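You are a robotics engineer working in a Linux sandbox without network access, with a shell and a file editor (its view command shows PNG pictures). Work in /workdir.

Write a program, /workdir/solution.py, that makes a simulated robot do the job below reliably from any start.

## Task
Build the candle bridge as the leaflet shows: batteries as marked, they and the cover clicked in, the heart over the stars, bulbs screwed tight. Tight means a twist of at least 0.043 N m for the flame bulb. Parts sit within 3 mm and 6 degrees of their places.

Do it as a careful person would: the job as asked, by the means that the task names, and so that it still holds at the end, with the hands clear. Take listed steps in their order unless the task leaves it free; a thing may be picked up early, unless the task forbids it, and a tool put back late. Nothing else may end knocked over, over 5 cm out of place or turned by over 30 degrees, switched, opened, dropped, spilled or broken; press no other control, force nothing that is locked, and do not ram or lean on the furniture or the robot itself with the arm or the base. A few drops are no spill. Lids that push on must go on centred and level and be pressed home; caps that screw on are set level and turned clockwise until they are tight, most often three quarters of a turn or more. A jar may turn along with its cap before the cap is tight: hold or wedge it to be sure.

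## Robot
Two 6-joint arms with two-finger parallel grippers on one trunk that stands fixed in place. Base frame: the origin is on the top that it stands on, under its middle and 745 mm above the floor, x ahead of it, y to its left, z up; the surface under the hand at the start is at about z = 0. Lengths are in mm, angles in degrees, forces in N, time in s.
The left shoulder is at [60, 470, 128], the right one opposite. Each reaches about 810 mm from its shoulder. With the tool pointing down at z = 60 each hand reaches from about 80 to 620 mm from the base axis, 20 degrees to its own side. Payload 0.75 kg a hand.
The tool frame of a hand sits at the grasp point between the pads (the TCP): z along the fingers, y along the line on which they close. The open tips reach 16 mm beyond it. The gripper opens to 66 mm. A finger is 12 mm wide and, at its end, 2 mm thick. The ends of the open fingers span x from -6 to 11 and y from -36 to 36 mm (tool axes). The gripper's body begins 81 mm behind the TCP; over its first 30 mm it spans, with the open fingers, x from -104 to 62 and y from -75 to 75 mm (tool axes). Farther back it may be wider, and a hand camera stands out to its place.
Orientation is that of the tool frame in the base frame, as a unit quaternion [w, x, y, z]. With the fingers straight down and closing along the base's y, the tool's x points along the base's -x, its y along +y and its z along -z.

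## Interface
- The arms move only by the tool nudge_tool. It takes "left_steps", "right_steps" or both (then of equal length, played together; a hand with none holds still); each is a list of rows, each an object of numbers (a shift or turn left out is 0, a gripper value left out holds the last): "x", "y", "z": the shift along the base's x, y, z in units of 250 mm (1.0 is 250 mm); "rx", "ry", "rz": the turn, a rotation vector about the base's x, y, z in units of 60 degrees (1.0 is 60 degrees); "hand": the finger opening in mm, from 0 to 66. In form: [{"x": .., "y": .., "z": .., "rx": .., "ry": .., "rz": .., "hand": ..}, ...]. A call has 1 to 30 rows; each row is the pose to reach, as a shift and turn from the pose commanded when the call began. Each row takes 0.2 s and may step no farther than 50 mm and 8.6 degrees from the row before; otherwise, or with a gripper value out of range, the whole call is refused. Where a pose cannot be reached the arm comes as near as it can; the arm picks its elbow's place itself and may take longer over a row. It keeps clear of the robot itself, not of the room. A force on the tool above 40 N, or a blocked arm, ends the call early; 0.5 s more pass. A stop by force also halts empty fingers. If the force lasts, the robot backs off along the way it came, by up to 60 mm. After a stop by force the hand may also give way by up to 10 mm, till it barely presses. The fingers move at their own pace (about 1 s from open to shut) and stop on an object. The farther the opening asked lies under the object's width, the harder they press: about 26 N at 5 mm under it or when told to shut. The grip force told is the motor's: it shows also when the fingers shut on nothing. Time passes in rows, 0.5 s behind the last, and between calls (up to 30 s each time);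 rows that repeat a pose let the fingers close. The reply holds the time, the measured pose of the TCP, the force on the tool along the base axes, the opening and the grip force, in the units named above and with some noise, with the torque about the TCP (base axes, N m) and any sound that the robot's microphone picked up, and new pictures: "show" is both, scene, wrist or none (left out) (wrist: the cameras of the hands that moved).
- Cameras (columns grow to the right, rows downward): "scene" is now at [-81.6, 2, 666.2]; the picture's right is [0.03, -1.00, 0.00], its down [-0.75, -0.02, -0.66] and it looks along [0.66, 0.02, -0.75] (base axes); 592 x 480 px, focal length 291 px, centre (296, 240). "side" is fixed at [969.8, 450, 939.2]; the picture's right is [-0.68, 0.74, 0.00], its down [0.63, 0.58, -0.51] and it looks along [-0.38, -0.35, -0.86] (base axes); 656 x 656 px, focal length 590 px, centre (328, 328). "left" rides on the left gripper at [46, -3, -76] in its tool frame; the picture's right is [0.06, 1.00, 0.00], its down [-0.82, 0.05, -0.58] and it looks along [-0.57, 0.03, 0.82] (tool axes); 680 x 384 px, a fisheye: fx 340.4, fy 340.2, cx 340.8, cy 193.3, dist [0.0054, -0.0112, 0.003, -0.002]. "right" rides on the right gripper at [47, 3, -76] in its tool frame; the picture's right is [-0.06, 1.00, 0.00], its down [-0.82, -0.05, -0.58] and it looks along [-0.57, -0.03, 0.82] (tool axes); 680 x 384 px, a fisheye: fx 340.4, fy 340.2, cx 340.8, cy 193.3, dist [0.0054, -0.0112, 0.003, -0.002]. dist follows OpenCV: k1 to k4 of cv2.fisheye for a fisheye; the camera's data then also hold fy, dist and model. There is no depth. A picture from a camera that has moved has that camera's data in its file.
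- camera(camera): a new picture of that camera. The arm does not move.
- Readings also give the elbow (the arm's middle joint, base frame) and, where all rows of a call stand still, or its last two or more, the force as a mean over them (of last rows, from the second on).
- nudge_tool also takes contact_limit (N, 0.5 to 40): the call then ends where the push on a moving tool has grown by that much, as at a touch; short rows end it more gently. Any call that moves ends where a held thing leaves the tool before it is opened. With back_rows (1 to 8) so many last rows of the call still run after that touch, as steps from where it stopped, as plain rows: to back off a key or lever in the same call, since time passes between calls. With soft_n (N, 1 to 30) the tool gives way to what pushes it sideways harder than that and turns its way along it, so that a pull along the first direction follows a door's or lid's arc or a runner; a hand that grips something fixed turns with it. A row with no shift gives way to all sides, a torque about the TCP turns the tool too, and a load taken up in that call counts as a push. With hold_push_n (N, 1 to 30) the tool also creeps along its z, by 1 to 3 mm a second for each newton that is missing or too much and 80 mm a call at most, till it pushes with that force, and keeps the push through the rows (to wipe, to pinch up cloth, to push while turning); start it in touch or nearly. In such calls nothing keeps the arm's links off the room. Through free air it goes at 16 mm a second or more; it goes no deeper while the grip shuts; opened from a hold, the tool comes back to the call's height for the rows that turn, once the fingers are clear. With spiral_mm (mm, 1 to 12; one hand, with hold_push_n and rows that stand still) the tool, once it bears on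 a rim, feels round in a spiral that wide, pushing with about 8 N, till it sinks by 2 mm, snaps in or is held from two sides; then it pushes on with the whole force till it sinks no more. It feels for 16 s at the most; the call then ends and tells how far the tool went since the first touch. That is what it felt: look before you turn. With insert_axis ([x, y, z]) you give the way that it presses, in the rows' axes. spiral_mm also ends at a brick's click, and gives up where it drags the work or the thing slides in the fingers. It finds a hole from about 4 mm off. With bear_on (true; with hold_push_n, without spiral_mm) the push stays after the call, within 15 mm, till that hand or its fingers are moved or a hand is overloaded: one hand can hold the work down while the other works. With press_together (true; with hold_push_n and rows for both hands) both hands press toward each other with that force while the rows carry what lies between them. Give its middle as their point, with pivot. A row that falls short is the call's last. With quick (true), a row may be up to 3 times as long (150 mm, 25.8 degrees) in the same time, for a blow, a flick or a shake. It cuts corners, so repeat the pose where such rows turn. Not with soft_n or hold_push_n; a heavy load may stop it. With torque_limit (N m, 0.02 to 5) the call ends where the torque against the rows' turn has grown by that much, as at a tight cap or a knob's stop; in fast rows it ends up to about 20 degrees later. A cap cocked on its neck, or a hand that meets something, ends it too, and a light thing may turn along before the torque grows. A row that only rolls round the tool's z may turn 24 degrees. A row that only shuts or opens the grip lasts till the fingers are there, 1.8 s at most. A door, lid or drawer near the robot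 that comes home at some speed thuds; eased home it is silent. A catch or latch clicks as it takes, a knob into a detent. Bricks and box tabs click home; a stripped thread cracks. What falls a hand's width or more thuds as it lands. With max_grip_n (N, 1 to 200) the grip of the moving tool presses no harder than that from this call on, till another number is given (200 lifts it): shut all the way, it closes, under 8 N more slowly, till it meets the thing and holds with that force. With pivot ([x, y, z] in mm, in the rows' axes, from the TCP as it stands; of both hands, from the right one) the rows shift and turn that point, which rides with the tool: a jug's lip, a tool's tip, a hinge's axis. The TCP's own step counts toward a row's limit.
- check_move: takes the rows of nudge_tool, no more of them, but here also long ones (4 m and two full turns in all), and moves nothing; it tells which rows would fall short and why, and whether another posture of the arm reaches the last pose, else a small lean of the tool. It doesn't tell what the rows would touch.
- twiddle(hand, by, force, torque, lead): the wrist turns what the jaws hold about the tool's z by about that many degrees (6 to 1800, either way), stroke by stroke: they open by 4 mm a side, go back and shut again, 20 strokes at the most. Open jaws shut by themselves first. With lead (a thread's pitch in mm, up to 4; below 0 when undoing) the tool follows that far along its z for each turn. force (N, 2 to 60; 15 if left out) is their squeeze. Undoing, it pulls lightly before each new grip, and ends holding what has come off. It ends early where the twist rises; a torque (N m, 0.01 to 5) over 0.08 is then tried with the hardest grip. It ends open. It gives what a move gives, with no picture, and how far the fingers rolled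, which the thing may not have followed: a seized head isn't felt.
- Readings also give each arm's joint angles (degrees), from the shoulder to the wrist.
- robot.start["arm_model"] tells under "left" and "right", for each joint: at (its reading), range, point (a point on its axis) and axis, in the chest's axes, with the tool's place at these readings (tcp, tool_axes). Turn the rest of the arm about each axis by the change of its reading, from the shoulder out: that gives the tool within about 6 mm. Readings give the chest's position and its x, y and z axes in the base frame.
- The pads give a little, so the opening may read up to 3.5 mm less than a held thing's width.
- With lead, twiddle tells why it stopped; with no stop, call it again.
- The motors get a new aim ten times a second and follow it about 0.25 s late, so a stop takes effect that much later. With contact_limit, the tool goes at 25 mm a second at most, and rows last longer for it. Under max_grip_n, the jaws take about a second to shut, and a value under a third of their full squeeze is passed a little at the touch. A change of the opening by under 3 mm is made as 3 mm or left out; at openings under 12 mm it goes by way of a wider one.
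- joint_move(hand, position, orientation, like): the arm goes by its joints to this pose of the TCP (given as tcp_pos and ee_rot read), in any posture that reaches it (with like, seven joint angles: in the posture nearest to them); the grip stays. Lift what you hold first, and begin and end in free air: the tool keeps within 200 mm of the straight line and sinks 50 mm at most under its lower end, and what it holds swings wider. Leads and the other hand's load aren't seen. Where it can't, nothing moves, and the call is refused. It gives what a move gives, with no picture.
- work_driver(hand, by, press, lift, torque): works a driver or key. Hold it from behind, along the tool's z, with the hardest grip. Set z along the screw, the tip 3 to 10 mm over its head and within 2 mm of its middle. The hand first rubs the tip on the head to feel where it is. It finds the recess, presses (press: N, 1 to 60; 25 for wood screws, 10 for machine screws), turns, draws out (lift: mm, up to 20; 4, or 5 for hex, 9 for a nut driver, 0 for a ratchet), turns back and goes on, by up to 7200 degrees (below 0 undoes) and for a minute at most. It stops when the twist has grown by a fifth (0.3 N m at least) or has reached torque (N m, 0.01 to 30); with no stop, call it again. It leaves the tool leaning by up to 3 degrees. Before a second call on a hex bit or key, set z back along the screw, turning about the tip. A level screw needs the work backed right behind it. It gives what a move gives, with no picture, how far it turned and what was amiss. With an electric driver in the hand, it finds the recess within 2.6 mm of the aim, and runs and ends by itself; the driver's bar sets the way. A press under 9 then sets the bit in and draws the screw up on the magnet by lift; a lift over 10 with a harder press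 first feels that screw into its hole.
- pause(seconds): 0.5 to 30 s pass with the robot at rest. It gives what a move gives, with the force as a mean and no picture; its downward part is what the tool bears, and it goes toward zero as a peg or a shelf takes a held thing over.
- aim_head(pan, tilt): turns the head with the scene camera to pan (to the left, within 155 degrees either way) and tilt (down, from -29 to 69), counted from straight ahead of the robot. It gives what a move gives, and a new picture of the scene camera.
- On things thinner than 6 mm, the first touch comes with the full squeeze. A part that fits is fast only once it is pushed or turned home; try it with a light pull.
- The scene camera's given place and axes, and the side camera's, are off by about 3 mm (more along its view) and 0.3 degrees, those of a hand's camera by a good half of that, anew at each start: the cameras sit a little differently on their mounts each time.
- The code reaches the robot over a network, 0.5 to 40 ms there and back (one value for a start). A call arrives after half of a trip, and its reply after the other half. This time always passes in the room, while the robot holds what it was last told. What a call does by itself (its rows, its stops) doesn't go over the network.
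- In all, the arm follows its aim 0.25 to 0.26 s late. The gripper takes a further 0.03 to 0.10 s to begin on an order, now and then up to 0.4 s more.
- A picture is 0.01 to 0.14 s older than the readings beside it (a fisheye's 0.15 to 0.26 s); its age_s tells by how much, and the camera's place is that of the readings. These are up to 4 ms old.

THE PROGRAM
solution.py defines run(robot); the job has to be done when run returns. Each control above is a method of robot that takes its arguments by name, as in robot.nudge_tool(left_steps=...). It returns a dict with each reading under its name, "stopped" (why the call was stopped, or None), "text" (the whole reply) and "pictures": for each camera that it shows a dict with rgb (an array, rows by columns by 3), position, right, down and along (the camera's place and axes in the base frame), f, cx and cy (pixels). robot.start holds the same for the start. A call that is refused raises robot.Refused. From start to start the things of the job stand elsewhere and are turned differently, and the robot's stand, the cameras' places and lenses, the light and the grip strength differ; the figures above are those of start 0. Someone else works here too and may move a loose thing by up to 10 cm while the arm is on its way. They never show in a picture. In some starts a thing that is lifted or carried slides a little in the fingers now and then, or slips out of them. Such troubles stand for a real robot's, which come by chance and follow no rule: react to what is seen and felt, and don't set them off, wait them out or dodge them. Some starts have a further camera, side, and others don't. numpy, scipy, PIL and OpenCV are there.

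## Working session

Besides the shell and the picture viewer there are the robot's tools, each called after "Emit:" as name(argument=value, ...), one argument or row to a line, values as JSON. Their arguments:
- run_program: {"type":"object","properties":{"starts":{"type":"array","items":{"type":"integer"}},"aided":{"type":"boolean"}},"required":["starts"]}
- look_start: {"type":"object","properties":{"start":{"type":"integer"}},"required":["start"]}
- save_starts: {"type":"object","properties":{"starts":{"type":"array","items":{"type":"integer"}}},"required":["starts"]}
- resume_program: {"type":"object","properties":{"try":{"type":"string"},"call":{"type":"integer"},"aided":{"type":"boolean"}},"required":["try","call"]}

Start 0 reads:
t: 0.0
left_tcp_pos: [311.1, 280.2, 311.7]
left_ee_rot: [-0.005, 0.001, 1.0, 0.005]
left_wrist_force: [0.0, -0.2, -1.2]
left_torque: [-0.05, 0.01, -0.02]
left_opening: 66.0
left_gripper_force: 0.0
left_joint angles: [37.1, -6.0, 0.0, 80.8, -0.1, 106.0, 37.0]
left_elbow: [82.2, 453.1, 433.2]
right_tcp_pos: [288.4, -10.3, 223.5]
right_ee_rot: [-0.004, -0.002, 1.0, -0.008]
right_wrist_force: [-1.4, -0.6, -0.9]
right_torque: [0.04, 0.01, 0.01]
right_opening: 66.0
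right_gripper_force: 0.0
right_joint angles: [63.6, 38.3, 0.0, 32.8, 0.1, 109.8, 63.3]
right_elbow: [164.0, -262.0, 325.9]
chest position: [0.0, -0.0, 127.8]
chest axes: [[1.0, 0.0, 0.0], [0.0, 1.0, 0.0], [0.0, 0.0, 1.0]]
head pan, tilt: [1.5, 48.4]
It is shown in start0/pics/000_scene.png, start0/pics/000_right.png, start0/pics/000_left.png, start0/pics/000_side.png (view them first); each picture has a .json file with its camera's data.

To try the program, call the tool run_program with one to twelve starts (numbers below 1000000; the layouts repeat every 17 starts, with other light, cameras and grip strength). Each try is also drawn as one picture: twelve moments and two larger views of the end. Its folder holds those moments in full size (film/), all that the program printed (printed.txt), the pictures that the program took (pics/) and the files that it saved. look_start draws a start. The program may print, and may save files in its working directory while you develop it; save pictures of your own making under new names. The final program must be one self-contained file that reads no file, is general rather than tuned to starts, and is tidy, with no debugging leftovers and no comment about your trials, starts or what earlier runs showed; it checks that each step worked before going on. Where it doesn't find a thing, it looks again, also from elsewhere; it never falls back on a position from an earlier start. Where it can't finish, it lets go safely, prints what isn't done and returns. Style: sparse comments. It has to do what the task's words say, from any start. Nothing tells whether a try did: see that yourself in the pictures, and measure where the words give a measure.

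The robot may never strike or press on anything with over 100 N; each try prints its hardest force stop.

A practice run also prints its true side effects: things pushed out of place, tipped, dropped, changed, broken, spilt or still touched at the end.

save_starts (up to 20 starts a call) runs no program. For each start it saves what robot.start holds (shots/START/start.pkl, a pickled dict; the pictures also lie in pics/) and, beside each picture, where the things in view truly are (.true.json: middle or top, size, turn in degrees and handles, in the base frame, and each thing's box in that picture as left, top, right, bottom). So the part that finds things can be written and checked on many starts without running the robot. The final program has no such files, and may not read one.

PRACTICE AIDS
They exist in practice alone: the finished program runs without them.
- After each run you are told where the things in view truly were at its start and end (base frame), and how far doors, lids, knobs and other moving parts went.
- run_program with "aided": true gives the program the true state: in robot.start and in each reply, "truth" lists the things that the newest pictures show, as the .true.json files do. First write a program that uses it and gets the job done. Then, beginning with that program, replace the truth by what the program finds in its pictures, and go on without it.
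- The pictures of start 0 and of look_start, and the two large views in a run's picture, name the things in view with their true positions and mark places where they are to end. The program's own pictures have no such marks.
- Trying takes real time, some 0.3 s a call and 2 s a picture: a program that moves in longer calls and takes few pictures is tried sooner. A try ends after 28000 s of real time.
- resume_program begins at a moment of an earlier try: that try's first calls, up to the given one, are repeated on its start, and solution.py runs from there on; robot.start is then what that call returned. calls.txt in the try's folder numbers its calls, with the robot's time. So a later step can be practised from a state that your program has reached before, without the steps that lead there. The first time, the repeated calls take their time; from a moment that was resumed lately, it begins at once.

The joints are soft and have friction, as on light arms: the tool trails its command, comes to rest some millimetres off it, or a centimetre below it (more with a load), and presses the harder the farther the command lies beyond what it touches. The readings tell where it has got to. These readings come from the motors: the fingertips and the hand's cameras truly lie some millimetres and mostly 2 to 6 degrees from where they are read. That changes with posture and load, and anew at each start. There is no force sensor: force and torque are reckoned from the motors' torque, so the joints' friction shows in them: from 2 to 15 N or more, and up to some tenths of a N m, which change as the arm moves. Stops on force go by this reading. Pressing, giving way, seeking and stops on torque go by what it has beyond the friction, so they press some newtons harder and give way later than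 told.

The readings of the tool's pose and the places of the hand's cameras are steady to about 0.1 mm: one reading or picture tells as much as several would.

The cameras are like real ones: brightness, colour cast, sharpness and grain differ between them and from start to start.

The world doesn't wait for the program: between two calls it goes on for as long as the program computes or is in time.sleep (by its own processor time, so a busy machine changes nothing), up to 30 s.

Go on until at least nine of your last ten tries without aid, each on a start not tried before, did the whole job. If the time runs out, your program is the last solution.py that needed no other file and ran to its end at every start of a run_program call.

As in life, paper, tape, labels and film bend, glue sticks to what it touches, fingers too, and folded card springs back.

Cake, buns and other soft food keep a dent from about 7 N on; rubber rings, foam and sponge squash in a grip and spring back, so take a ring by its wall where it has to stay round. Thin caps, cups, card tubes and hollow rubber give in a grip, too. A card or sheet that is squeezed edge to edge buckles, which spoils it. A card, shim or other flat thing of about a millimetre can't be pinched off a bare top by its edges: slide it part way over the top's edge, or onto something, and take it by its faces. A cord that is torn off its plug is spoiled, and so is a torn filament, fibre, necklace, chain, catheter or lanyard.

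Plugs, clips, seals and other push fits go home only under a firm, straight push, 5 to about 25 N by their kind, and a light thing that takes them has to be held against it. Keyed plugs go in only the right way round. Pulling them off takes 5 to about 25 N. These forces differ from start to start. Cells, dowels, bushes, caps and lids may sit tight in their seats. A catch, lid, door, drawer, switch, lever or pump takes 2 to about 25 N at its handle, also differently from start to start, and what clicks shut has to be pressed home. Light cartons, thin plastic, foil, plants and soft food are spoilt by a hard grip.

```bash
cd /workdir; ls -laR . | head -60; nproc; free -g; python3 -c "import cv2, scipy, numpy; print(cv2.__version__, scipy.__version__, numpy.__version__)"; cat start0/pics/*.json
```

```text
.:
total 16
drwxr-xr-x  4 agent agent 4096 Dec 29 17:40 .
drwxr-xr-x 22 root  root  4096 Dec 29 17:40 ..
drwxr-xr-x  2 agent agent 4096 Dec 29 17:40 pics
drwxr-xr-x  3 agent agent 4096 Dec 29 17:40 start0

./pics:
total 8
drwxr-xr-x 2 agent agent 4096 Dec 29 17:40 .
drwxr-xr-x 4 agent agent 4096 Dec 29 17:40 ..

./start0:
total 12
drwxr-xr-x 3 agent agent 4096 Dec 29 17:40 .
drwxr-xr-x 4 agent agent 4096 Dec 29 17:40 ..
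drwxr-xr-x 2 agent agent 4096 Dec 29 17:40 pics

./start0/pics:
total 1888
drwxr-xr-x 2 agent agent   4096 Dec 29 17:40 .
drwxr-xr-x 3 agent agent   4096 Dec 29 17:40 ..
-rw-r--r-- 1 agent agent    268 Jan  1  1970 000_left.json
-rw-r--r-- 1 agent agent 376390 Jan  1  1970 000_left.png
-rw-r--r-- 1 agent agent    271 Jan  1  1970 000_right.json
-rw-r--r-- 1 agent agent 348458 Jan  1  1970 000_right.png
-rw-r--r-- 1 agent agent    191 Jan  1  1970 000_scene.json
-rw-r--r-- 1 agent agent 468818 Jan  1  1970 000_scene.png
-rw-r--r-- 1 agent agent    195 Jan  1  1970 000_side.json
-rw-r--r-- 1 agent agent 708537 Jan  1  1970 000_side.png
2
               total        used        free      shared  buff/cache   available
Mem:               3           0           3           0           0           3
Swap:              0           0           0
4.12.0 1.16.1 2.3.5
{"position": [264.9, 277.0, 388.1], "right": [-0.059, 0.9983, 0.0097], "down": [0.8215, 0.043, 0.5685], "along": [0.5671, 0.0415, -0.8226], "f": 340.4, "cx": 340.8, "cy": 193.3, "fy": 340.2, "dist": [0.0054, -0.0112, 0.003, -0.002], "model": "fisheye", "age_s": 0.201}{"position": [241.7, -6.7, 300.3], "right": [0.0554, 0.9984, -0.0159], "down": [0.8206, -0.0364, 0.5703], "along": [0.5688, -0.0446, -0.8213], "f": 340.4, "cx": 340.8, "cy": 193.3, "fy": 340.2, "dist": [0.0054, -0.0112, 0.003, -0.002], "model": "fisheye", "age_s": 0.191}{"position": [-81.6, 2.0, 666.2], "right": [0.0254, -0.9997, 0.0], "down": [-0.748, -0.019, -0.6634], "along": [0.6632, 0.0168, -0.7483], "f": 290.9, "cx": 296.0, "cy": 240.0, "age_s": 0.044}{"position": [969.8, 450.0, 939.2], "right": [-0.6752, 0.7377, 0.0], "down": [0.6325, 0.5789, -0.5145], "along": [-0.3796, -0.3474, -0.8575], "f": 590.1, "cx": 328.0, "cy": 328.0, "age_s": 0.014}
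```

View /workdir/start0/pics/000_scene.png

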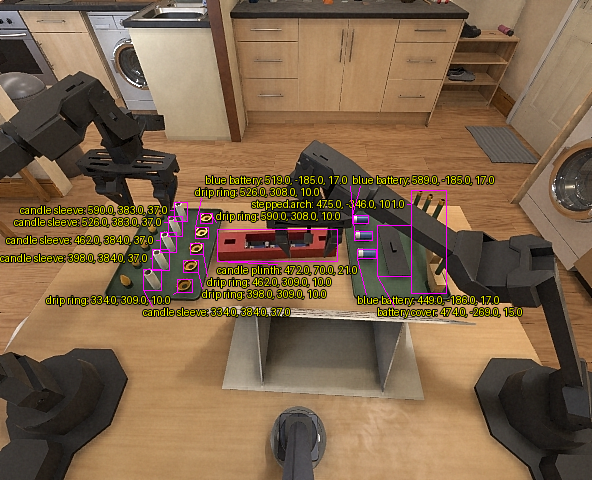

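View /workdir/start0/pics/000_right.png

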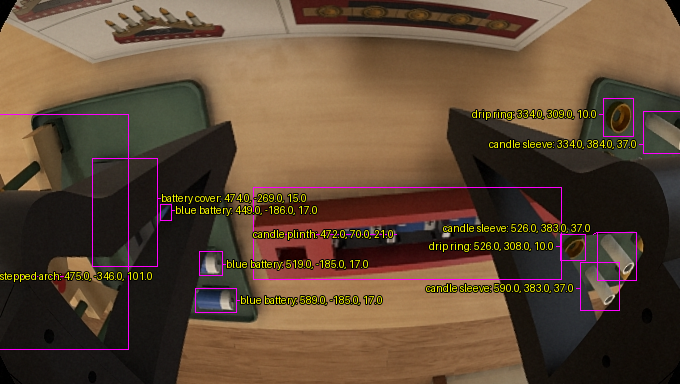

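View /workdir/start0/pics/000_left.png

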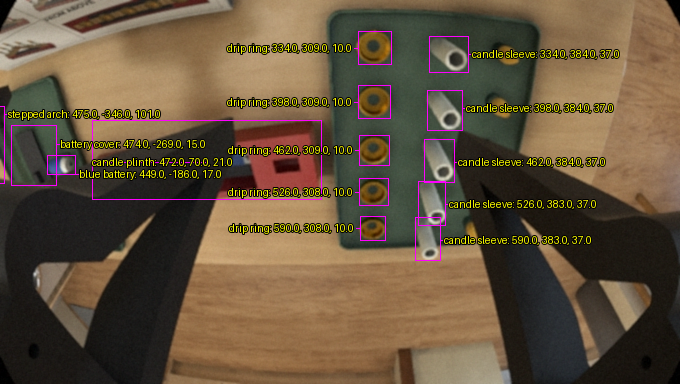

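View /workdir/start0/pics/000_side.png

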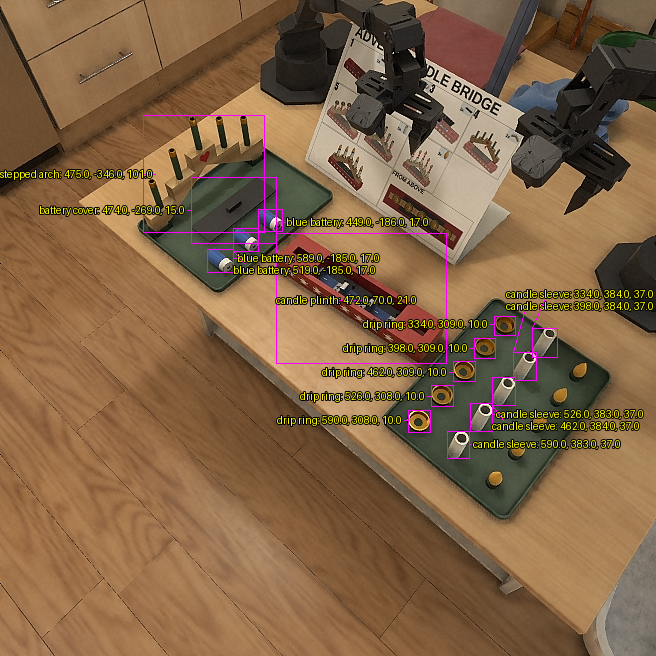

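Emit:
save_starts(
  starts=[0,1,2,3,4,5,6,7,8,9,10,11,12,13,14,15,16],
)

```text
shots/0: start.pkl, pics/000_scene.true.json, pics/000_right.true.json, pics/000_left.true.json, pics/000_side.true.json
shots/1: start.pkl, pics/000_scene.true.json, pics/000_right.true.json, pics/000_left.true.json, pics/000_side.true.json
shots/2: start.pkl, pics/000_scene.true.json, pics/000_right.true.json, pics/000_left.true.json, pics/000_side.true.json
shots/3: start.pkl, pics/000_scene.true.json, pics/000_right.true.json, pics/000_left.true.json, pics/000_side.true.json
shots/4: start.pkl, pics/000_scene.true.json, pics/000_right.true.json, pics/000_left.true.json, pics/000_side.true.json
shots/5: start.pkl, pics/000_scene.true.json, pics/000_right.true.json, pics/000_left.true.json, pics/000_side.true.json
shots/6: start.pkl, pics/000_scene.true.json, pics/000_right.true.json, pics/000_left.true.json, pics/000_side.true.json
shots/7: start.pkl, pics/000_scene.true.json, pics/000_right.true.json, pics/000_left.true.json, pics/000_side.true.json
shots/8: start.pkl, pics/000_scene.true.json, pics/000_right.true.json, pics/000_left.true.json, pics/000_side.true.json
shots/9: start.pkl, pics/000_scene.true.json, pics/000_right.true.json, pics/000_left.true.json, pics/000_side.true.json
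shots/10: start.pkl, pics/000_scene.true.json, pics/000_right.true.json, pics/000_left.true.json, pics/000_side.true.json
shots/11: start.pkl, pics/000_scene.true.json, pics/000_right.true.json, pics/000_left.true.json, pics/000_side.true.json
shots/12: start.pkl, pics/000_scene.true.json, pics/000_right.true.json, pics/000_left.true.json, pics/000_side.true.json
shots/13: start.pkl, pics/000_scene.true.json, pics/000_right.true.json, pics/000_left.true.json, pics/000_side.true.json
shots/14: start.pkl, pics/000_scene.true.json, pics/000_right.true.json, pics/000_left.true.json, pics/000_side.true.json
shots/15: start.pkl, pics/000_scene.true.json, pics/000_right.true.json, pics/000_left.true.json, pics/000_side.true.json
shots/16: start.pkl, pics/000_scene.true.json, pics/000_right.true.json, pics/000_left.true.json, pics/000_side.true.json
```

Emit:
look_start(
  start=1,
)

```text
t: 0.0
left_tcp_pos: [320.4, 391.3, 340.9]
left_ee_rot: [-0.006, 0.0, 1.0, 0.002]
left_wrist_force: [0.5, -0.1, 0.6]
left_torque: [-0.01, 0.0, -0.01]
left_opening: 66.0
left_gripper_force: 0.0
left_joint angles: [16.8, -12.3, 0.0, 81.5, 0.0, 111.6, 16.8]
left_elbow: [54.0, 472.2, 434.0]
right_tcp_pos: [395.3, -470.2, 203.2]
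right_ee_rot: [-0.008, -0.002, 1.0, -0.002]
right_wrist_force: [-0.1, -0.4, 0.3]
right_torque: [-0.02, -0.05, 0.0]
right_opening: 66.0
right_gripper_force: 0.0
right_joint angles: [0.1, -3.7, 0.0, 99.2, -0.2, 85.5, -0.2]
right_elbow: [99.9, -470.0, 431.2]
chest position: [0.0, 0.0, 128.1]
chest axes: [[1.0, 0.0, 0.0], [0.0, 1.0, 0.0], [0.0, 0.0, 1.0]]
head pan, tilt: [5.3, 48.9]
pictures: runs/002_start1/pics/000_scene.png, runs/002_start1/pics/000_right.png, runs/002_start1/pics/000_left.png, runs/002_start1/pics/000_side.png
```

```bash
cd /workdir; ls -R shots/0 runs; cat shots/0/pics/000_side.true.json; echo; python3 -c "
import pickle
s=pickle.load(open('shots/0/start.pkl','rb'))
for k,v in s.items():
    if k=='pictures':
        for n,p in v.items(): print(n,{a:(b if a!='rgb' else b.shape) for a,b in p.items()})
    else: print(k,v)
"; pip list 2>/dev/null
```

```text
runs:
002_start1

runs/002_start1:
pics

runs/002_start1/pics:
000_left.json
000_left.png
000_right.json
000_right.png
000_scene.json
000_scene.png
000_side.json
000_side.png

shots/0:
pics
start.pkl

shots/0/pics:
000_left.json
000_left.png
000_left.true.json
000_right.json
000_right.png
000_right.true.json
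000_scene.json
000_scene.png
000_scene.true.json
000_side.json
000_side.png
000_side.true.json
{"time_s": 0.0, "things": [{"name": "candle plinth", "centre": [472.0, 70.0, 21.0], "size": [336.0, 76.0, 42.0], "yaw": 94.0, "tilt": 0, "foot_top_z": [0.0, 42.0], "box": [276, 233, 446, 363]}, {"name": "stepped arch", "centre": [475.0, -346.0, 101.0], "size": [310.0, 24.0, 193.0], "yaw": -179.0, "tilt": 0, "foot_top_z": [4.0, 197.0], "box": [143, 115, 264, 232]}, {"name": "drip ring", "centre": [590.0, 308.0, 10.0], "size": [36.0, 36.0, 12.0], "yaw": 90.0, "tilt": 0, "foot_top_z": [4.0, 16.0], "box": [408, 410, 430, 432]}, {"name": "candle sleeve", "centre": [590.0, 383.0, 37.0], "size": [22.0, 22.0, 65.0], "yaw": 90.0, "tilt": 0, "foot_top_z": [4.0, 69.0], "box": [447, 431, 469, 458]}, {"name": "drip ring", "centre": [526.0, 308.0, 10.0], "size": [36.0, 36.0, 12.0], "yaw": 90.0, "tilt": 0, "foot_top_z": [4.0, 16.0], "box": [431, 385, 453, 406]}, {"name": "candle sleeve", "centre": [526.0, 383.0, 37.0], "size": [22.0, 22.0, 65.0], "yaw": 90.0, "tilt": 0, "foot_top_z": [4.0, 69.0], "box": [470, 403, 492, 431]}, {"name": "drip ring", "centre": [462.0, 309.0, 10.0], "size": [36.0, 36.0, 12.0], "yaw": 90.0, "tilt": 0, "foot_top_z": [4.0, 16.0], "box": [453, 361, 475, 381]}, {"name": "candle sleeve", "centre": [462.0, 384.0, 37.0], "size": [22.0, 22.0, 65.0], "yaw": 90.0, "tilt": 0, "foot_top_z": [4.0, 69.0], "box": [492, 377, 515, 405]}, {"name": "drip ring", "centre": [398.0, 309.0, 10.0], "size": [36.0, 36.0, 12.0], "yaw": 90.0, "tilt": 0, "foot_top_z": [4.0, 16.0], "box": [474, 338, 495, 358]}, {"name": "candle sleeve", "centre": [398.0, 384.0, 37.0], "size": [22.0, 22.0, 65.0], "yaw": 90.0, "tilt": 0, "foot_top_z": [4.0, 69.0], "box": [513, 352, 536, 380]}, {"name": "drip ring",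 "centre": [334.0, 309.0, 10.0], "size": [36.0, 36.0, 12.0], "yaw": 90.0, "tilt": 0, "foot_top_z": [4.0, 16.0], "box": [494, 316, 515, 335]}, {"name": "candle sleeve", "centre": [334.0, 384.0, 37.0], "size": [22.0, 22.0, 65.0], "yaw": 90.0, "tilt": 0, "foot_top_z": [4.0, 69.0], "box": [532, 328, 557, 357]}, {"name": "blue battery", "centre": [589.0, -185.0, 17.0], "size": [50.0, 26.0, 26.0], "yaw": 91.0, "tilt": 5, "foot_top_z": [3.0, 31.0], "box": [207, 249, 233, 272]}, {"name": "blue battery", "centre": [519.0, -185.0, 17.0], "size": [50.0, 26.0, 26.0], "yaw": 91.0, "tilt": 5, "foot_top_z": [3.0, 31.0], "box": [233, 228, 258, 251]}, {"name": "blue battery", "centre": [449.0, -186.0, 17.0], "size": [50.0, 26.0, 26.0], "yaw": 91.0, "tilt": 5, "foot_top_z": [3.0, 31.0], "box": [258, 209, 282, 231]}, {"name": "battery cover", "centre": [474.0, -269.0, 15.0], "size": [190.0, 60.0, 21.0], "yaw": -179.0, "tilt": 0, "foot_top_z": [4.0, 25.0], "box": [191, 177, 276, 243]}]}
stopped None
text t: 0.0
left_tcp_pos: [311.1, 280.2, 311.7]
left_ee_rot: [-0.005, 0.001, 1.0, 0.005]
left_wrist_force: [0.0, -0.2, -1.2]
left_torque: [-0.05, 0.01, -0.02]
left_opening: 66.0
left_gripper_force: 0.0
left_joint angles: [37.1, -6.0, 0.0, 80.8, -0.1, 106.0, 37.0]
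left_elbow: [82.2, 453.1, 433.2]
right_tcp_pos: [288.4, -10.3, 223.5]
right_ee_rot: [-0.004, -0.002, 1.0, -0.008]
right_wrist_force: [-1.4, -0.6, -0.9]
right_torque: [0.04, 0.01, 0.01]
right_opening: 66.0
right_gripper_force: 0.0
right_joint angles: [63.6, 38.3, 0.0, 32.8, 0.1, 109.8, 63.3]
right_elbow: [164.0, -262.0, 325.9]
chest position: [0.0, -0.0, 127.8]
chest axes: [[1.0, 0.0, 0.0], [0.0, 1.0, 0.0], [0.0, 0.0, 1.0]]
head pan, tilt: [1.5, 48.4]
t 0.0
left_tcp_pos [311.1, 280.2, 311.7]
left_ee_rot [-0.005, 0.001, 1.0, 0.005]
left_wrist_force [0.0, -0.2, -1.2]
left_torque [-0.05, 0.01, -0.02]
left_opening 66.0
left_gripper_force 0.0
left_joint angles [37.1, -6.0, 0.0, 80.8, -0.1, 106.0, 37.0]
left_elbow [82.2, 453.1, 433.2]
right_tcp_pos [288.4, -10.3, 223.5]
right_ee_rot [-0.004, -0.002, 1.0, -0.008]
right_wrist_force [-1.4, -0.6, -0.9]
right_torque [0.04, 0.01, 0.01]
right_opening 66.0
right_gripper_force 0.0
right_joint angles [63.6, 38.3, 0.0, 32.8, 0.1, 109.8, 63.3]
right_elbow [164.0, -262.0, 325.9]
chest position [0.0, -0.0, 127.8]
chest axes [[1.0, 0.0, 0.0], [0.0, 1.0, 0.0], [0.0, 0.0, 1.0]]
head pan, tilt [1.5, 48.4]
scene {'position': array([-81.6,   2. , 666.2]), 'right': array([ 0.0254, -0.9997,  0.    ]), 'down': array([-0.748 , -0.019 , -0.6634]), 'along': array([ 0.6632,  0.0168, -0.7483]), 'f': 290.9, 'cx': 296.0, 'cy': 240.0, 'age_s': 0.044, 'rgb': (480, 592, 3)}
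right {'position': array([241.7,  -6.7, 300.3]), 'right': array([ 0.0554,  0.9984, -0.0159]), 'down': array([ 0.8206, -0.0364,  0.5703]), 'along': array([ 0.5688, -0.0446, -0.8213]), 'f': 340.4, 'cx': 340.8, 'cy': 193.3, 'fy': 340.2, 'dist': array([ 0.0054, -0.0112,  0.003 , -0.002 ]), 'model': 'fisheye', 'age_s': 0.191, 'rgb': (384, 680, 3)}
left {'position': array([264.9, 277. , 388.1]), 'right': array([-0.059 ,  0.9983,  0.0097]), 'down': array([0.8215, 0.043 , 0.5685]), 'along': array([ 0.5671,  0.0415, -0.8226]), 'f': 340.4, 'cx': 340.8, 'cy': 193.3, 'fy': 340.2, 'dist': array([ 0.0054, -0.0112,  0.003 , -0.002 ]), 'model': 'fisheye', 'age_s': 0.201, 'rgb': (384, 680, 3)}
side {'position': array([969.8, 450. , 939.2]), 'right': array([-0.6752,  0.7377,  0.    ]), 'down': array([ 0.6325,  0.5789, -0.5145]), 'along': array([-0.3796, -0.3474, -0.8575]), 'f': 590.1, 'cx': 328.0, 'cy': 328.0, 'age_s': 0.014, 'rgb': (656, 656, 3)}
arm_model {'left': {'at': [37.13, -5.99, 0.0, 80.79, -0.08, 106.03, 36.96], 'range': [[-175.0, 175.0], [-104.0, 70.0], [0.0, 0.0], [2.0, 178.0], [-175.0, 175.0], [-105.0, 126.0], [-175.0, 175.0]], 'point': [[60.0, 470.0, -48.0], [60.0, 470.0, 0.0], [60.0, 470.0, 0.0], [82.2, 453.2, 304.6], [236.1, 336.7, 357.1], [313.1, 278.4, 383.3], [311.9, 279.4, 278.6]], 'axis': [[0.0, 0.0, -1.0], [0.6036, 0.7973, 0.0], [0.0, 0.0, 0.0], [0.6036, 0.7973, 0.0], [-0.7694, 0.5824, -0.2622], [0.6033, 0.7975, 0.0013], [0.0107, -0.0097, 0.9999]], 'slides': [False, False, False, False, False, False, False], 'tcp': [311.0, 280.4, 183.6], 'tool_axes': [[-1.0, 0.0016, 0.0099], [0.0017, 1.0, 0.0097], [-0.0099, 0.0097, -0.9999]]}, 'right': {'at': [63.55, 38.34, 0.0, 32.83, 0.06, 109.82, 63.34], 'range': [[-175.0, 175.0], [-104.0, 70.0], [0.0, 0.0], [2.0, 178.0], [-175.0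, 175.0], [-105.0, 126.0], [-175.0, 175.0]], 'point': [[60.0, -470.0, -48.0], [60.0, -470.0, 0.0], [60.0, -470.0, 0.0], [163.7, -261.5, 198.4], [248.0, -92.1, 262.9], [290.1, -7.3, 295.2], [289.2, -8.9, 190.5]], 'axis': [[0.0, 0.0, 1.0], [-0.8954, 0.4453, 0.0], [0.0, 0.0, 0.0], [-0.8954, 0.4453, 0.0], [0.4215, 0.8475, 0.3227], [-0.8955, 0.445, 0.001], [-0.0086, -0.0152, -0.9998]], 'slides': [False, False, False, False, False, False, False], 'tcp': [288.5, -10.3, 95.5], 'tool_axes': [[-1.0, -0.0033, 0.0079], [-0.0034, 0.9999, -0.0151], [-0.0078, -0.0152, -0.9999]]}}
```

View /workdir/runs/002_start1/pics/000_side.png

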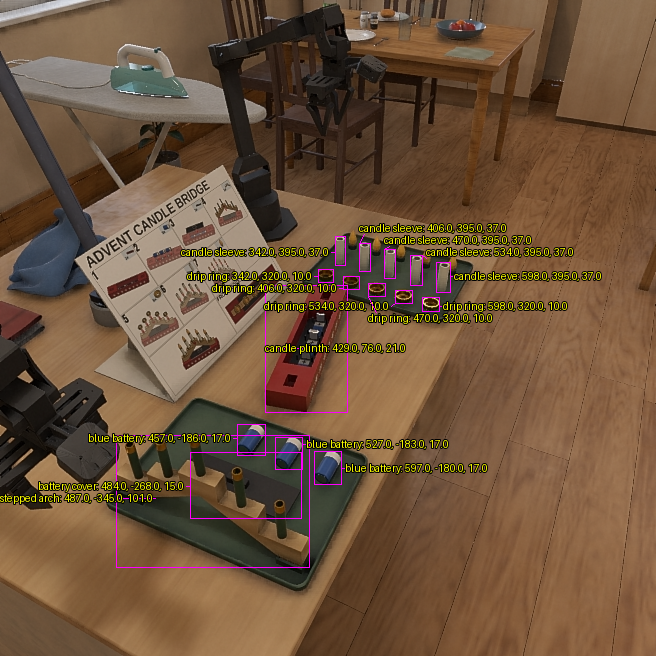

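View /workdir/runs/002_start1/pics/000_scene.png

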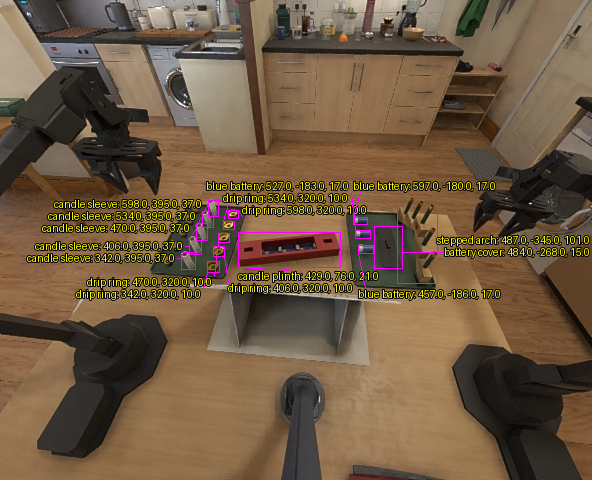

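```bash
cd /workdir; mkdir -p dev tmp; cat > dev/sum.py <<'E'
import json,glob,pickle,numpy as np,cv2
np.set_printoptions(suppress=True)
for s in range(17):
    th={}
    for f in glob.glob(f'shots/{s}/pics/*.true.json'):
        for t in json.load(open(f))['things']:
            th[(t['name'],tuple(t['centre']))]=t
    st=pickle.load(open(f'shots/{s}/start.pkl','rb'))
    print('---',s,list(st['pictures']),st['left_tcp_pos'],st['right_tcp_pos'],st['head pan, tilt'],st['pictures']['scene']['position'],st['pictures']['scene']['f'], st['pictures']['left']['f'])
    names={}
    for (n,c),t in sorted(th.items()): names.setdefault(n,[]).append(t)
    for n,l in names.items(): print('  ',n,l[0]['size'],[ (t['centre'],t['yaw']) for t in l] if len(l)<4 else [l[0]['centre'],l[-1]['centre'],len(l)])
ims=[]
for s in range(17):
    st=pickle.load(open(f'shots/{s}/start.pkl','rb'))
    ims.append(cv2.resize(st['pictures']['scene']['rgb'][130:400,60:540,::-1],(480,270)))
ims.append(ims[0]*0)
cv2.imwrite('tmp/all_scene.png',np.vstack([np.hstack(ims[i*3:i*3+3]) for i in range(6)]))
E
python3 dev/sum.py
```

```text
--- 0 ['scene', 'right', 'left', 'side'] [311.1, 280.2, 311.7] [288.4, -10.3, 223.5] [1.5, 48.4] [-81.6   2.  666.2] 290.9 340.4
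   battery cover [190.0, 60.0, 21.0] [([474.0, -269.0, 15.0], -179.0)]
   blue battery [50.0, 26.0, 26.0] [([449.0, -186.0, 17.0], 91.0), ([519.0, -185.0, 17.0], 91.0), ([589.0, -185.0, 17.0], 91.0)]
   candle plinth [336.0, 76.0, 42.0] [([472.0, 70.0, 21.0], 94.0)]
   candle sleeve [22.0, 22.0, 65.0] [[334.0, 384.0, 37.0], [590.0, 383.0, 37.0], 5]
   drip ring [36.0, 36.0, 12.0] [[334.0, 309.0, 10.0], [590.0, 308.0, 10.0], 5]
   stepped arch [310.0, 24.0, 193.0] [([475.0, -346.0, 101.0], -179.0)]
--- 1 ['scene', 'right', 'left', 'side'] [320.4, 391.3, 340.9] [395.3, -470.2, 203.2] [5.3, 48.9] [-82.4   7.2 665.6] 239.5 340.4
   battery cover [190.0, 60.0, 21.0] [([484.0, -268.0, 15.0], -178.0)]
   blue battery [50.0, 26.0, 26.0] [([457.0, -186.0, 17.0], 92.0), ([527.0, -183.0, 17.0], 92.0), ([597.0, -180.0, 17.0], 92.0)]
   candle plinth [336.0, 76.0, 42.0] [([429.0, 76.0, 21.0], 103.0)]
   candle sleeve [22.0, 22.0, 65.0] [[342.0, 395.0, 37.0], [598.0, 395.0, 37.0], 5]
   drip ring [36.0, 36.0, 12.0] [[342.0, 320.0, 10.0], [598.0, 320.0, 10.0], 5]
   stepped arch [310.0, 24.0, 193.0] [([487.0, -345.0, 101.0], -178.0)]
--- 2 ['scene', 'right', 'left', 'side'] [303.3, 392.3, 317.1] [395.7, -469.5, 203.5] [4.5, 41.0] [-76.    6.7 676.9] 225.8 340.4
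   battery cover [190.0, 60.0, 21.0] [([478.0, -260.0, 15.0], -180.0)]
   blue battery [50.0, 26.0, 26.0] [([454.0, -177.0, 17.0], 90.0), ([524.0, -177.0, 17.0], 90.0), ([594.0, -177.0, 17.0], 90.0)]
   candle plinth [336.0, 76.0, 42.0] [([479.0, 62.0, 21.0], 93.0)]
   candle sleeve [22.0, 22.0, 65.0] [[342.0, 395.0, 37.0], [598.0, 395.0, 37.0], 5]
   drip ring [36.0, 36.0, 12.0] [[342.0, 320.0, 10.0], [598.0, 320.0, 10.0], 5]
   stepped arch [310.0, 24.0, 193.0] [([478.0, -337.0, 101.0], -180.0)]
--- 3 ['scene', 'right', 'left', 'side'] [307.0, 284.4, 342.8] [395.5, -469.4, 203.6] [2.3, 37.4] [-73.3   3.5 682.3] 239.2 340.4
   battery cover [190.0, 60.0, 21.0] [([474.0, -262.0, 15.0], -178.0)]
   blue battery [50.0, 26.0, 26.0] [([447.0, -180.0, 17.0], 92.0), ([517.0, -177.0, 17.0], 92.0), ([587.0, -174.0, 17.0], 92.0)]
   candle plinth [336.0, 76.0, 42.0] [([484.0, 70.0, 21.0], 92.0)]
   candle sleeve [22.0, 22.0, 65.0] [[355.0, 398.0, 37.0], [611.0, 403.0, 37.0], 5]
   drip ring [36.0, 36.0, 12.0] [[357.0, 323.0, 10.0], [613.0, 328.0, 10.0], 5]
   stepped arch [310.0, 24.0, 193.0] [([477.0, -339.0, 101.0], -178.0)]
--- 4 ['scene', 'right', 'left', 'side'] [270.8, 319.0, 348.5] [287.5, -24.9, 223.8] [1.9, 38.0] [-73.7   2.9 681.3] 264.8 340.4
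   battery cover [190.0, 60.0, 21.0] [([479.0, -276.0, 15.0], -177.0)]
   blue battery [50.0, 26.0, 26.0] [([451.0, -194.0, 17.0], 93.0), ([521.0, -191.0, 17.0], 93.0), ([591.0, -187.0, 17.0], 93.0)]
   candle plinth [336.0, 76.0, 42.0] [([507.0, 51.0, 21.0], 110.0)]
   candle sleeve [22.0, 22.0, 65.0] [[346.0, 384.0, 37.0], [602.0, 379.0, 37.0], 5]
   drip ring [36.0, 36.0, 12.0] [[345.0, 309.0, 10.0], [601.0, 304.0, 10.0], 5]
   stepped arch [310.0, 24.0, 193.0] [([483.0, -353.0, 101.0], -177.0)]
--- 5 ['scene', 'right', 'left', 'side'] [359.3, 395.2, 279.4] [288.7, -9.6, 223.6] [-0.2, 43.6] [-77.6  -0.4 673.1] 247.7 340.4
   battery cover [190.0, 60.0, 21.0] [([486.0, -272.0, 15.0], -177.0)]
   blue battery [50.0, 26.0, 26.0] [([457.0, -190.0, 17.0], 93.0), ([527.0, -186.0, 17.0], 93.0), ([597.0, -182.0, 17.0], 93.0)]
   candle plinth [336.0, 76.0, 42.0] [([449.0, 59.0, 21.0], 79.0)]
   candle sleeve [22.0, 22.0, 65.0] [[357.0, 396.0, 37.0], [613.0, 389.0, 37.0], 5]
   drip ring [36.0, 36.0, 12.0] [[355.0, 321.0, 10.0], [611.0, 314.0, 10.0], 5]
   stepped arch [310.0, 24.0, 193.0] [([491.0, -349.0, 101.0], -177.0)]
--- 6 ['scene', 'right', 'left', 'side'] [299.0, 292.9, 322.8] [395.8, -471.0, 203.5] [-0.6, 43.1] [-77.2  -0.9 673.9] 248.5 340.4
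   battery cover [190.0, 60.0, 21.0] [([486.0, -250.0, 15.0], 179.0)]
   blue battery [50.0, 26.0, 26.0] [([463.0, -167.0, 17.0], 89.0), ([533.0, -168.0, 17.0], 89.0), ([603.0, -169.0, 17.0], 89.0)]
   candle plinth [336.0, 76.0, 42.0] [([491.0, 79.0, 21.0], 98.0)]
   candle sleeve [22.0, 22.0, 65.0] [[347.0, 399.0, 37.0], [603.0, 396.0, 37.0], 5]
   drip ring [36.0, 36.0, 12.0] [[347.0, 324.0, 10.0], [603.0, 321.0, 10.0], 5]
   stepped arch [310.0, 24.0, 193.0] [([484.0, -327.0, 101.0], 179.0)]
--- 7 ['scene', 'right', 'left', 'side'] [318.6, 357.6, 298.1] [288.2, -17.8, 223.5] [-1.5, 51.5] [-84.4  -2.1 662.2] 239.8 340.4
   battery cover [190.0, 60.0, 21.0] [([470.0, -263.0, 15.0], -180.0)]
   blue battery [50.0, 26.0, 26.0] [([446.0, -180.0, 17.0], 90.0), ([516.0, -180.0, 17.0], 90.0), ([586.0, -180.0, 17.0], 90.0)]
   candle plinth [336.0, 76.0, 42.0] [([501.0, 65.0, 21.0], 90.0)]
   candle sleeve [22.0, 22.0, 65.0] [[343.0, 384.0, 37.0], [599.0, 393.0, 37.0], 5]
   drip ring [36.0, 36.0, 12.0] [[346.0, 309.0, 10.0], [602.0, 318.0, 10.0], 5]
   stepped arch [310.0, 24.0, 193.0] [([470.0, -340.0, 101.0], -180.0)]
--- 8 ['scene', 'right', 'left', 'side'] [267.9, 321.5, 356.9] [395.5, -470.3, 203.2] [3.3, 40.7] [-75.6   4.9 677.3] 302.5 340.4
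   battery cover [190.0, 60.0, 21.0] [([482.0, -258.0, 15.0], 178.0)]
   blue battery [50.0, 26.0, 26.0] [([461.0, -174.0, 17.0], 88.0), ([531.0, -176.0, 17.0], 88.0), ([601.0, -178.0, 17.0], 88.0)]
   candle plinth [336.0, 76.0, 42.0] [([436.0, 68.0, 21.0], 85.0)]
   candle sleeve [22.0, 22.0, 65.0] [[349.0, 399.0, 37.0], [605.0, 387.0, 37.0], 5]
   drip ring [36.0, 36.0, 12.0] [[346.0, 324.0, 10.0], [602.0, 313.0, 10.0], 5]
   stepped arch [310.0, 24.0, 193.0] [([480.0, -335.0, 101.0], 178.0)]
--- 9 ['scene', 'right', 'left', 'side'] [415.3, 384.5, 269.0] [288.7, -2.1, 222.6] [0.1, 49.2] [-82.3   0.2 665.2] 237.5 340.4
   battery cover [190.0, 60.0, 21.0] [([467.0, -257.0, 15.0], 178.0)]
   blue battery [50.0, 26.0, 26.0] [([446.0, -173.0, 17.0], 88.0), ([516.0, -176.0, 17.0], 88.0), ([586.0, -179.0, 17.0], 88.0)]
   candle plinth [336.0, 76.0, 42.0] [([502.0, 78.0, 21.0], 85.0)]
   candle sleeve [22.0, 22.0, 65.0] [[343.0, 401.0, 37.0], [599.0, 411.0, 37.0], 5]
   drip ring [36.0, 36.0, 12.0] [[346.0, 326.0, 10.0], [602.0, 336.0, 10.0], 5]
   stepped arch [310.0, 24.0, 193.0] [([464.0, -334.0, 101.0], 178.0)]
--- 10 ['scene', 'right', 'left', 'side'] [287.9, 340.9, 335.8] [289.0, -1.0, 223.4] [0.2, 35.3] [-72.1   0.4 685.4] 227.7 340.4
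   battery cover [190.0, 60.0, 21.0] [([471.0, -269.0, 15.0], -178.0)]
   blue battery [50.0, 26.0, 26.0] [([445.0, -187.0, 17.0], 92.0), ([515.0, -184.0, 17.0], 92.0), ([585.0, -182.0, 17.0], 92.0)]
   candle plinth [336.0, 76.0, 42.0] [([423.0, 65.0, 21.0], 83.0)]
   candle sleeve [22.0, 22.0, 65.0] [[354.0, 387.0, 37.0], [609.0, 406.0, 37.0], 5]
   drip ring [36.0, 36.0, 12.0] [[359.0, 312.0, 10.0], [614.0, 331.0, 10.0], 5]
   stepped arch [310.0, 24.0, 193.0] [([474.0, -346.0, 101.0], -178.0)]
--- 11 ['scene', 'right', 'left', 'side'] [355.9, 331.5, 299.6] [395.5, -469.7, 203.4] [3.8, 43.4] [-77.6   5.5 673.3] 247.4 340.4
   battery cover [190.0, 60.0, 21.0] [([470.0, -263.0, 15.0], -180.0)]
   blue battery [50.0, 26.0, 26.0] [([446.0, -180.0, 17.0], 90.0), ([516.0, -180.0, 17.0], 90.0), ([586.0, -180.0, 17.0], 90.0)]
   candle plinth [336.0, 76.0, 42.0] [([516.0, 80.0, 21.0], 92.0)]
   candle sleeve [22.0, 22.0, 65.0] [[348.0, 403.0, 37.0], [604.0, 411.0, 37.0], 5]
   drip ring [36.0, 36.0, 12.0] [[350.0, 328.0, 10.0], [606.0, 336.0, 10.0], 5]
   stepped arch [310.0, 24.0, 193.0] [([470.0, -340.0, 101.0], -180.0)]
--- 12 ['scene', 'right', 'left', 'side'] [285.7, 306.4, 348.1] [395.5, -470.0, 203.4] [2.6, 49.1] [-82.3   3.6 665.4] 301.7 340.4
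   battery cover [190.0, 60.0, 21.0] [([490.0, -259.0, 15.0], 178.0)]
   blue battery [50.0, 26.0, 26.0] [([469.0, -175.0, 17.0], 88.0), ([539.0, -177.0, 17.0], 88.0), ([609.0, -179.0, 17.0], 88.0)]
   candle plinth [336.0, 76.0, 42.0] [([462.0, 80.0, 21.0], 83.0)]
   candle sleeve [22.0, 22.0, 65.0] [[342.0, 405.0, 37.0], [598.0, 400.0, 37.0], 5]
   drip ring [36.0, 36.0, 12.0] [[340.0, 330.0, 10.0], [596.0, 325.0, 10.0], 5]
   stepped arch [310.0, 24.0, 193.0] [([488.0, -335.0, 101.0], 178.0)]
--- 13 ['scene', 'right', 'left', 'side'] [271.0, 319.1, 341.3] [287.8, -20.4, 223.3] [5.1, 52.0] [-85.2   6.7 661.4] 229.1 340.4
   battery cover [190.0, 60.0, 21.0] [([492.0, -249.0, 15.0], -180.0)]
   blue battery [50.0, 26.0, 26.0] [([468.0, -166.0, 17.0], 90.0), ([538.0, -166.0, 17.0], 90.0), ([608.0, -165.0, 17.0], 90.0)]
   candle plinth [336.0, 76.0, 42.0] [([470.0, 70.0, 21.0], 90.0)]
   candle sleeve [22.0, 22.0, 65.0] [[356.0, 383.0, 37.0], [612.0, 389.0, 37.0], 5]
   drip ring [36.0, 36.0, 12.0] [[358.0, 308.0, 10.0], [614.0, 314.0, 10.0], 5]
   stepped arch [310.0, 24.0, 193.0] [([493.0, -326.0, 101.0], -180.0)]
--- 14 ['scene', 'right', 'left', 'side'] [270.4, 319.5, 335.1] [289.0, -4.3, 223.6] [2.4, 48.3] [-81.5   3.2 666.4] 249.0 340.4
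   battery cover [190.0, 60.0, 21.0] [([487.0, -276.0, 15.0], 177.0)]
   blue battery [50.0, 26.0, 26.0] [([468.0, -192.0, 17.0], 87.0), ([537.0, -196.0, 17.0], 87.0), ([607.0, -200.0, 17.0], 87.0)]
   candle plinth [336.0, 76.0, 42.0] [([436.0, 61.0, 21.0], 106.0)]
   candle sleeve [22.0, 22.0, 65.0] [[339.0, 397.0, 37.0], [595.0, 388.0, 37.0], 5]
   drip ring [36.0, 36.0, 12.0] [[337.0, 322.0, 10.0], [593.0, 313.0, 10.0], 5]
   stepped arch [310.0, 24.0, 193.0] [([482.0, -353.0, 101.0], 177.0)]
--- 15 ['scene', 'right', 'left', 'side'] [316.9, 407.3, 322.8] [395.6, -470.5, 203.6] [2.0, 37.4] [-73.4   3.  682.1] 266.5 340.4
   battery cover [190.0, 60.0, 21.0] [([475.0, -269.0, 15.0], 180.0)]
   blue battery [50.0, 26.0, 26.0] [([452.0, -186.0, 17.0], 90.0), ([522.0, -186.0, 17.0], 90.0), ([592.0, -187.0, 17.0], 90.0)]
   candle plinth [336.0, 76.0, 42.0] [([484.0, 75.0, 21.0], 85.0)]
   candle sleeve [22.0, 22.0, 65.0] [[342.0, 395.0, 37.0], [598.0, 395.0, 37.0], 5]
   drip ring [36.0, 36.0, 12.0] [[342.0, 320.0, 10.0], [598.0, 320.0, 10.0], 5]
   stepped arch [310.0, 24.0, 193.0] [([475.0, -346.0, 101.0], 180.0)]
--- 16 ['scene', 'right', 'left', 'side'] [328.6, 325.0, 252.9] [395.1, -470.8, 203.2] [5.6, 49.2] [-82.6   7.5 665.2] 248.8 340.4
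   battery cover [190.0, 60.0, 21.0] [([472.0, -265.0, 15.0], -179.0)]
   blue battery [50.0, 26.0, 26.0] [([447.0, -183.0, 17.0], 91.0), ([517.0, -182.0, 17.0], 91.0), ([587.0, -181.0, 17.0], 91.0)]
   candle plinth [336.0, 76.0, 42.0] [([445.0, 60.0, 21.0], 103.0)]
   candle sleeve [22.0, 22.0, 65.0] [[339.0, 385.0, 37.0], [595.0, 388.0, 37.0], 5]
   drip ring [36.0, 36.0, 12.0] [[340.0, 310.0, 10.0], [596.0, 313.0, 10.0], 5]
   stepped arch [310.0, 24.0, 193.0] [([473.0, -342.0, 101.0], -179.0)]
```

View /workdir/tmp/all_scene.png

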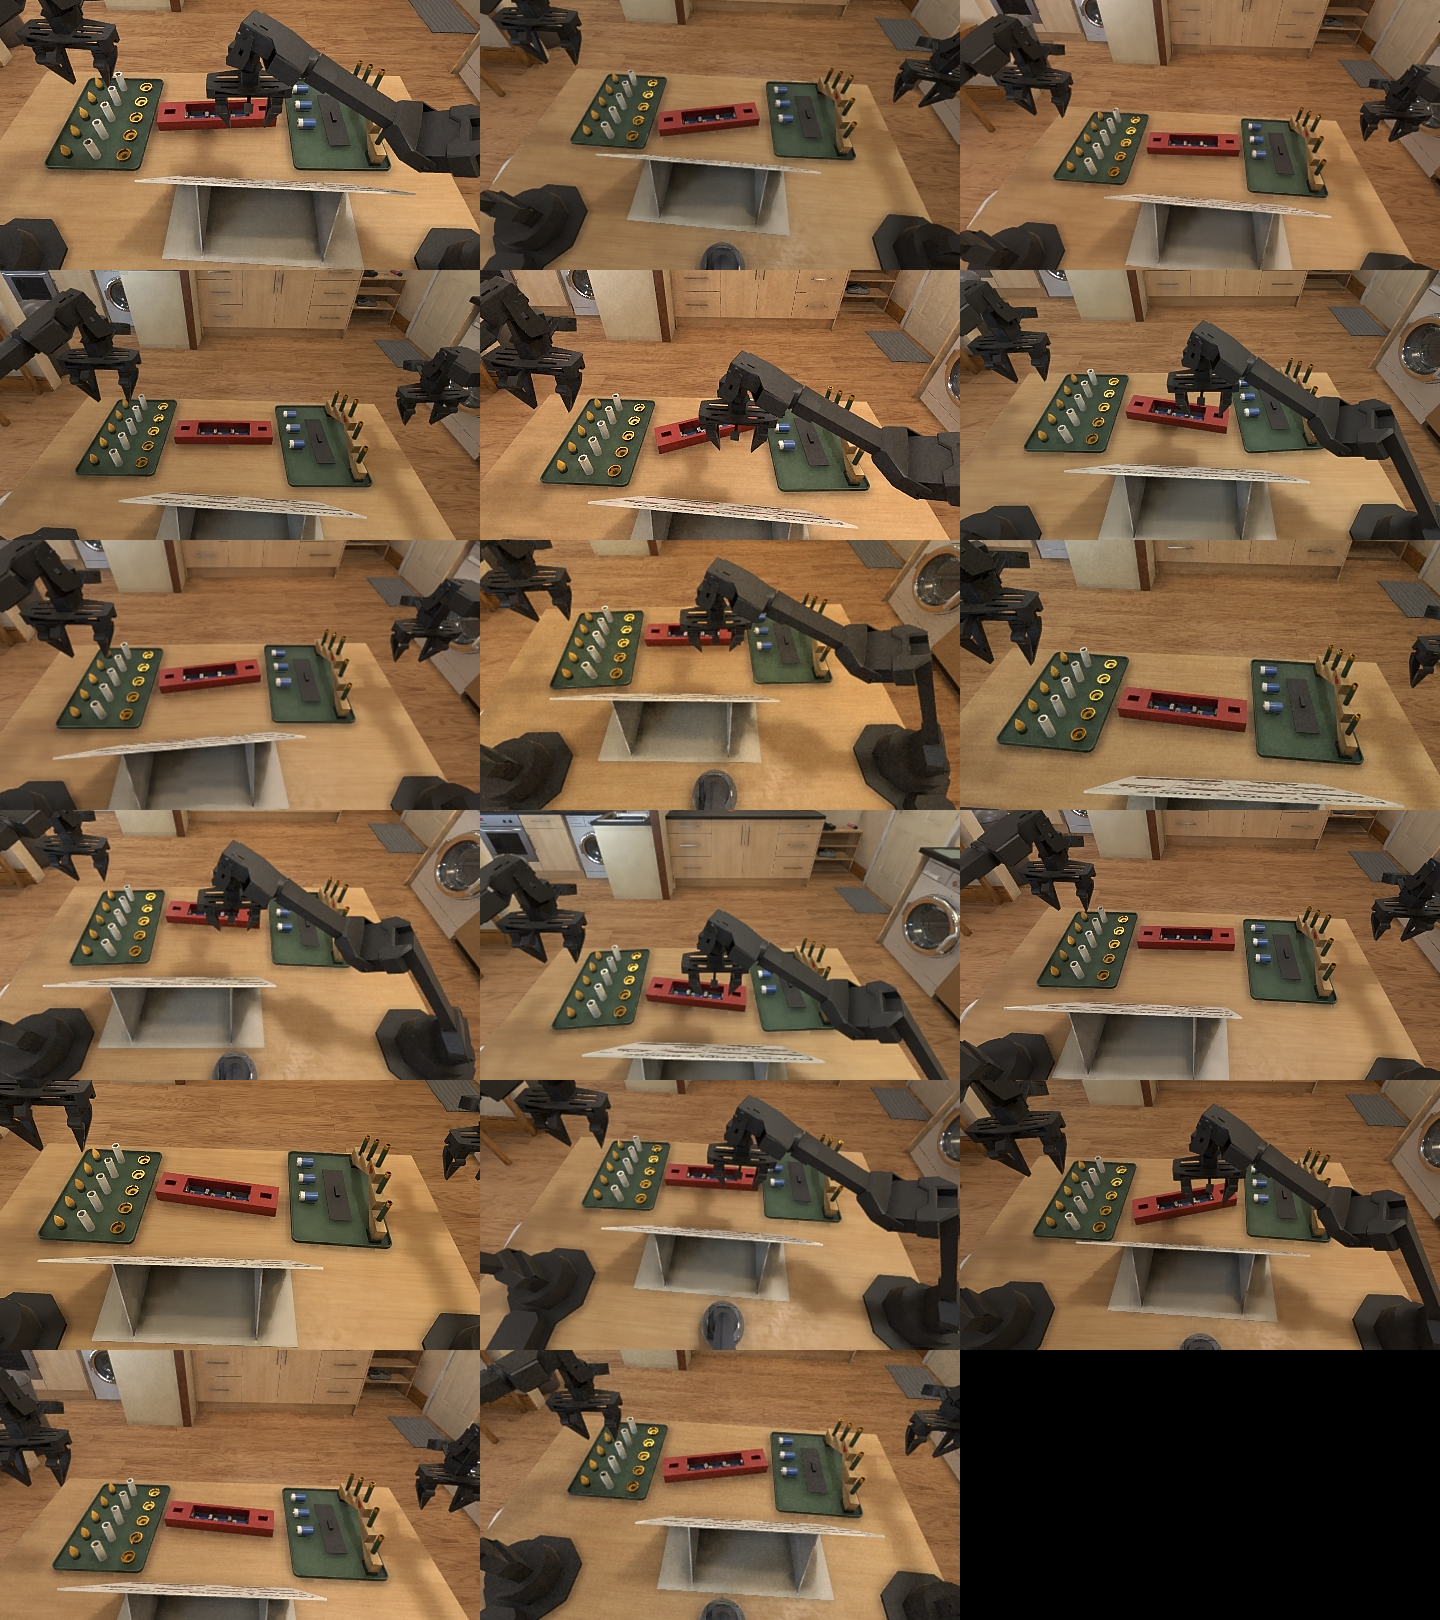

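```bash
cd /workdir; cat > dev/sum2.py <<'E'
import pickle,numpy as np,cv2
ims=[]
for s in range(17):
    st=pickle.load(open(f'shots/{s}/start.pkl','rb'))
    p=st['pictures']['side']
    print(s,p['position'],p['f'],p['rgb'].shape)
    ims.append(cv2.resize(p['rgb'][:,:,::-1],(656,656)))
for k in range(3):
    l=(ims[k*6:k*6+6]+[ims[0]*0])[:6]
    cv2.imwrite(f'tmp/all_side{k}.png',np.vstack([np.hstack(l[i*3:i*3+3]) for i in range(2)]))
E
python3 dev/sum2.py
```

```text
0 [969.8 450.  939.2] 590.1 (656, 656, 3)
1 [ 871.4 -729.2  787.2] 604.6 (656, 656, 3)
2 [ 934.2 -550.5  932.6] 585.1 (656, 656, 3)
3 [906.4 624.  907. ] 611.8 (656, 656, 3)
4 [1017.8  637.2  769.6] 581.0 (656, 656, 3)
5 [ 839.6 -738.2  638.2] 577.4 (656, 656, 3)
6 [1259.7 -901.2  930.8] 720.9 (656, 656, 3)
7 [ 896.5 -499.6  869.4] 524.1 (656, 656, 3)
8 [1005.7 -575.8  869.9] 566.5 (656, 656, 3)
9 [1145.6  637.5  694.8] 585.7 (656, 656, 3)
10 [1059.   744.1  646.8] 605.7 (656, 656, 3)
11 [ 943.1 -740.8 1261.7] 817.8 (656, 656, 3)
12 [ 958.6 -753.8 1237.1] 808.8 (656, 656, 3)
13 [1035.3 -565.6  720.5] 520.7 (656, 656, 3)
14 [851.5 661.2 859.2] 580.2 (656, 656, 3)
15 [1015.7  482.1  944.4] 607.5 (656, 656, 3)
16 [975.6 750.1 717.7] 622.5 (656, 656, 3)
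```

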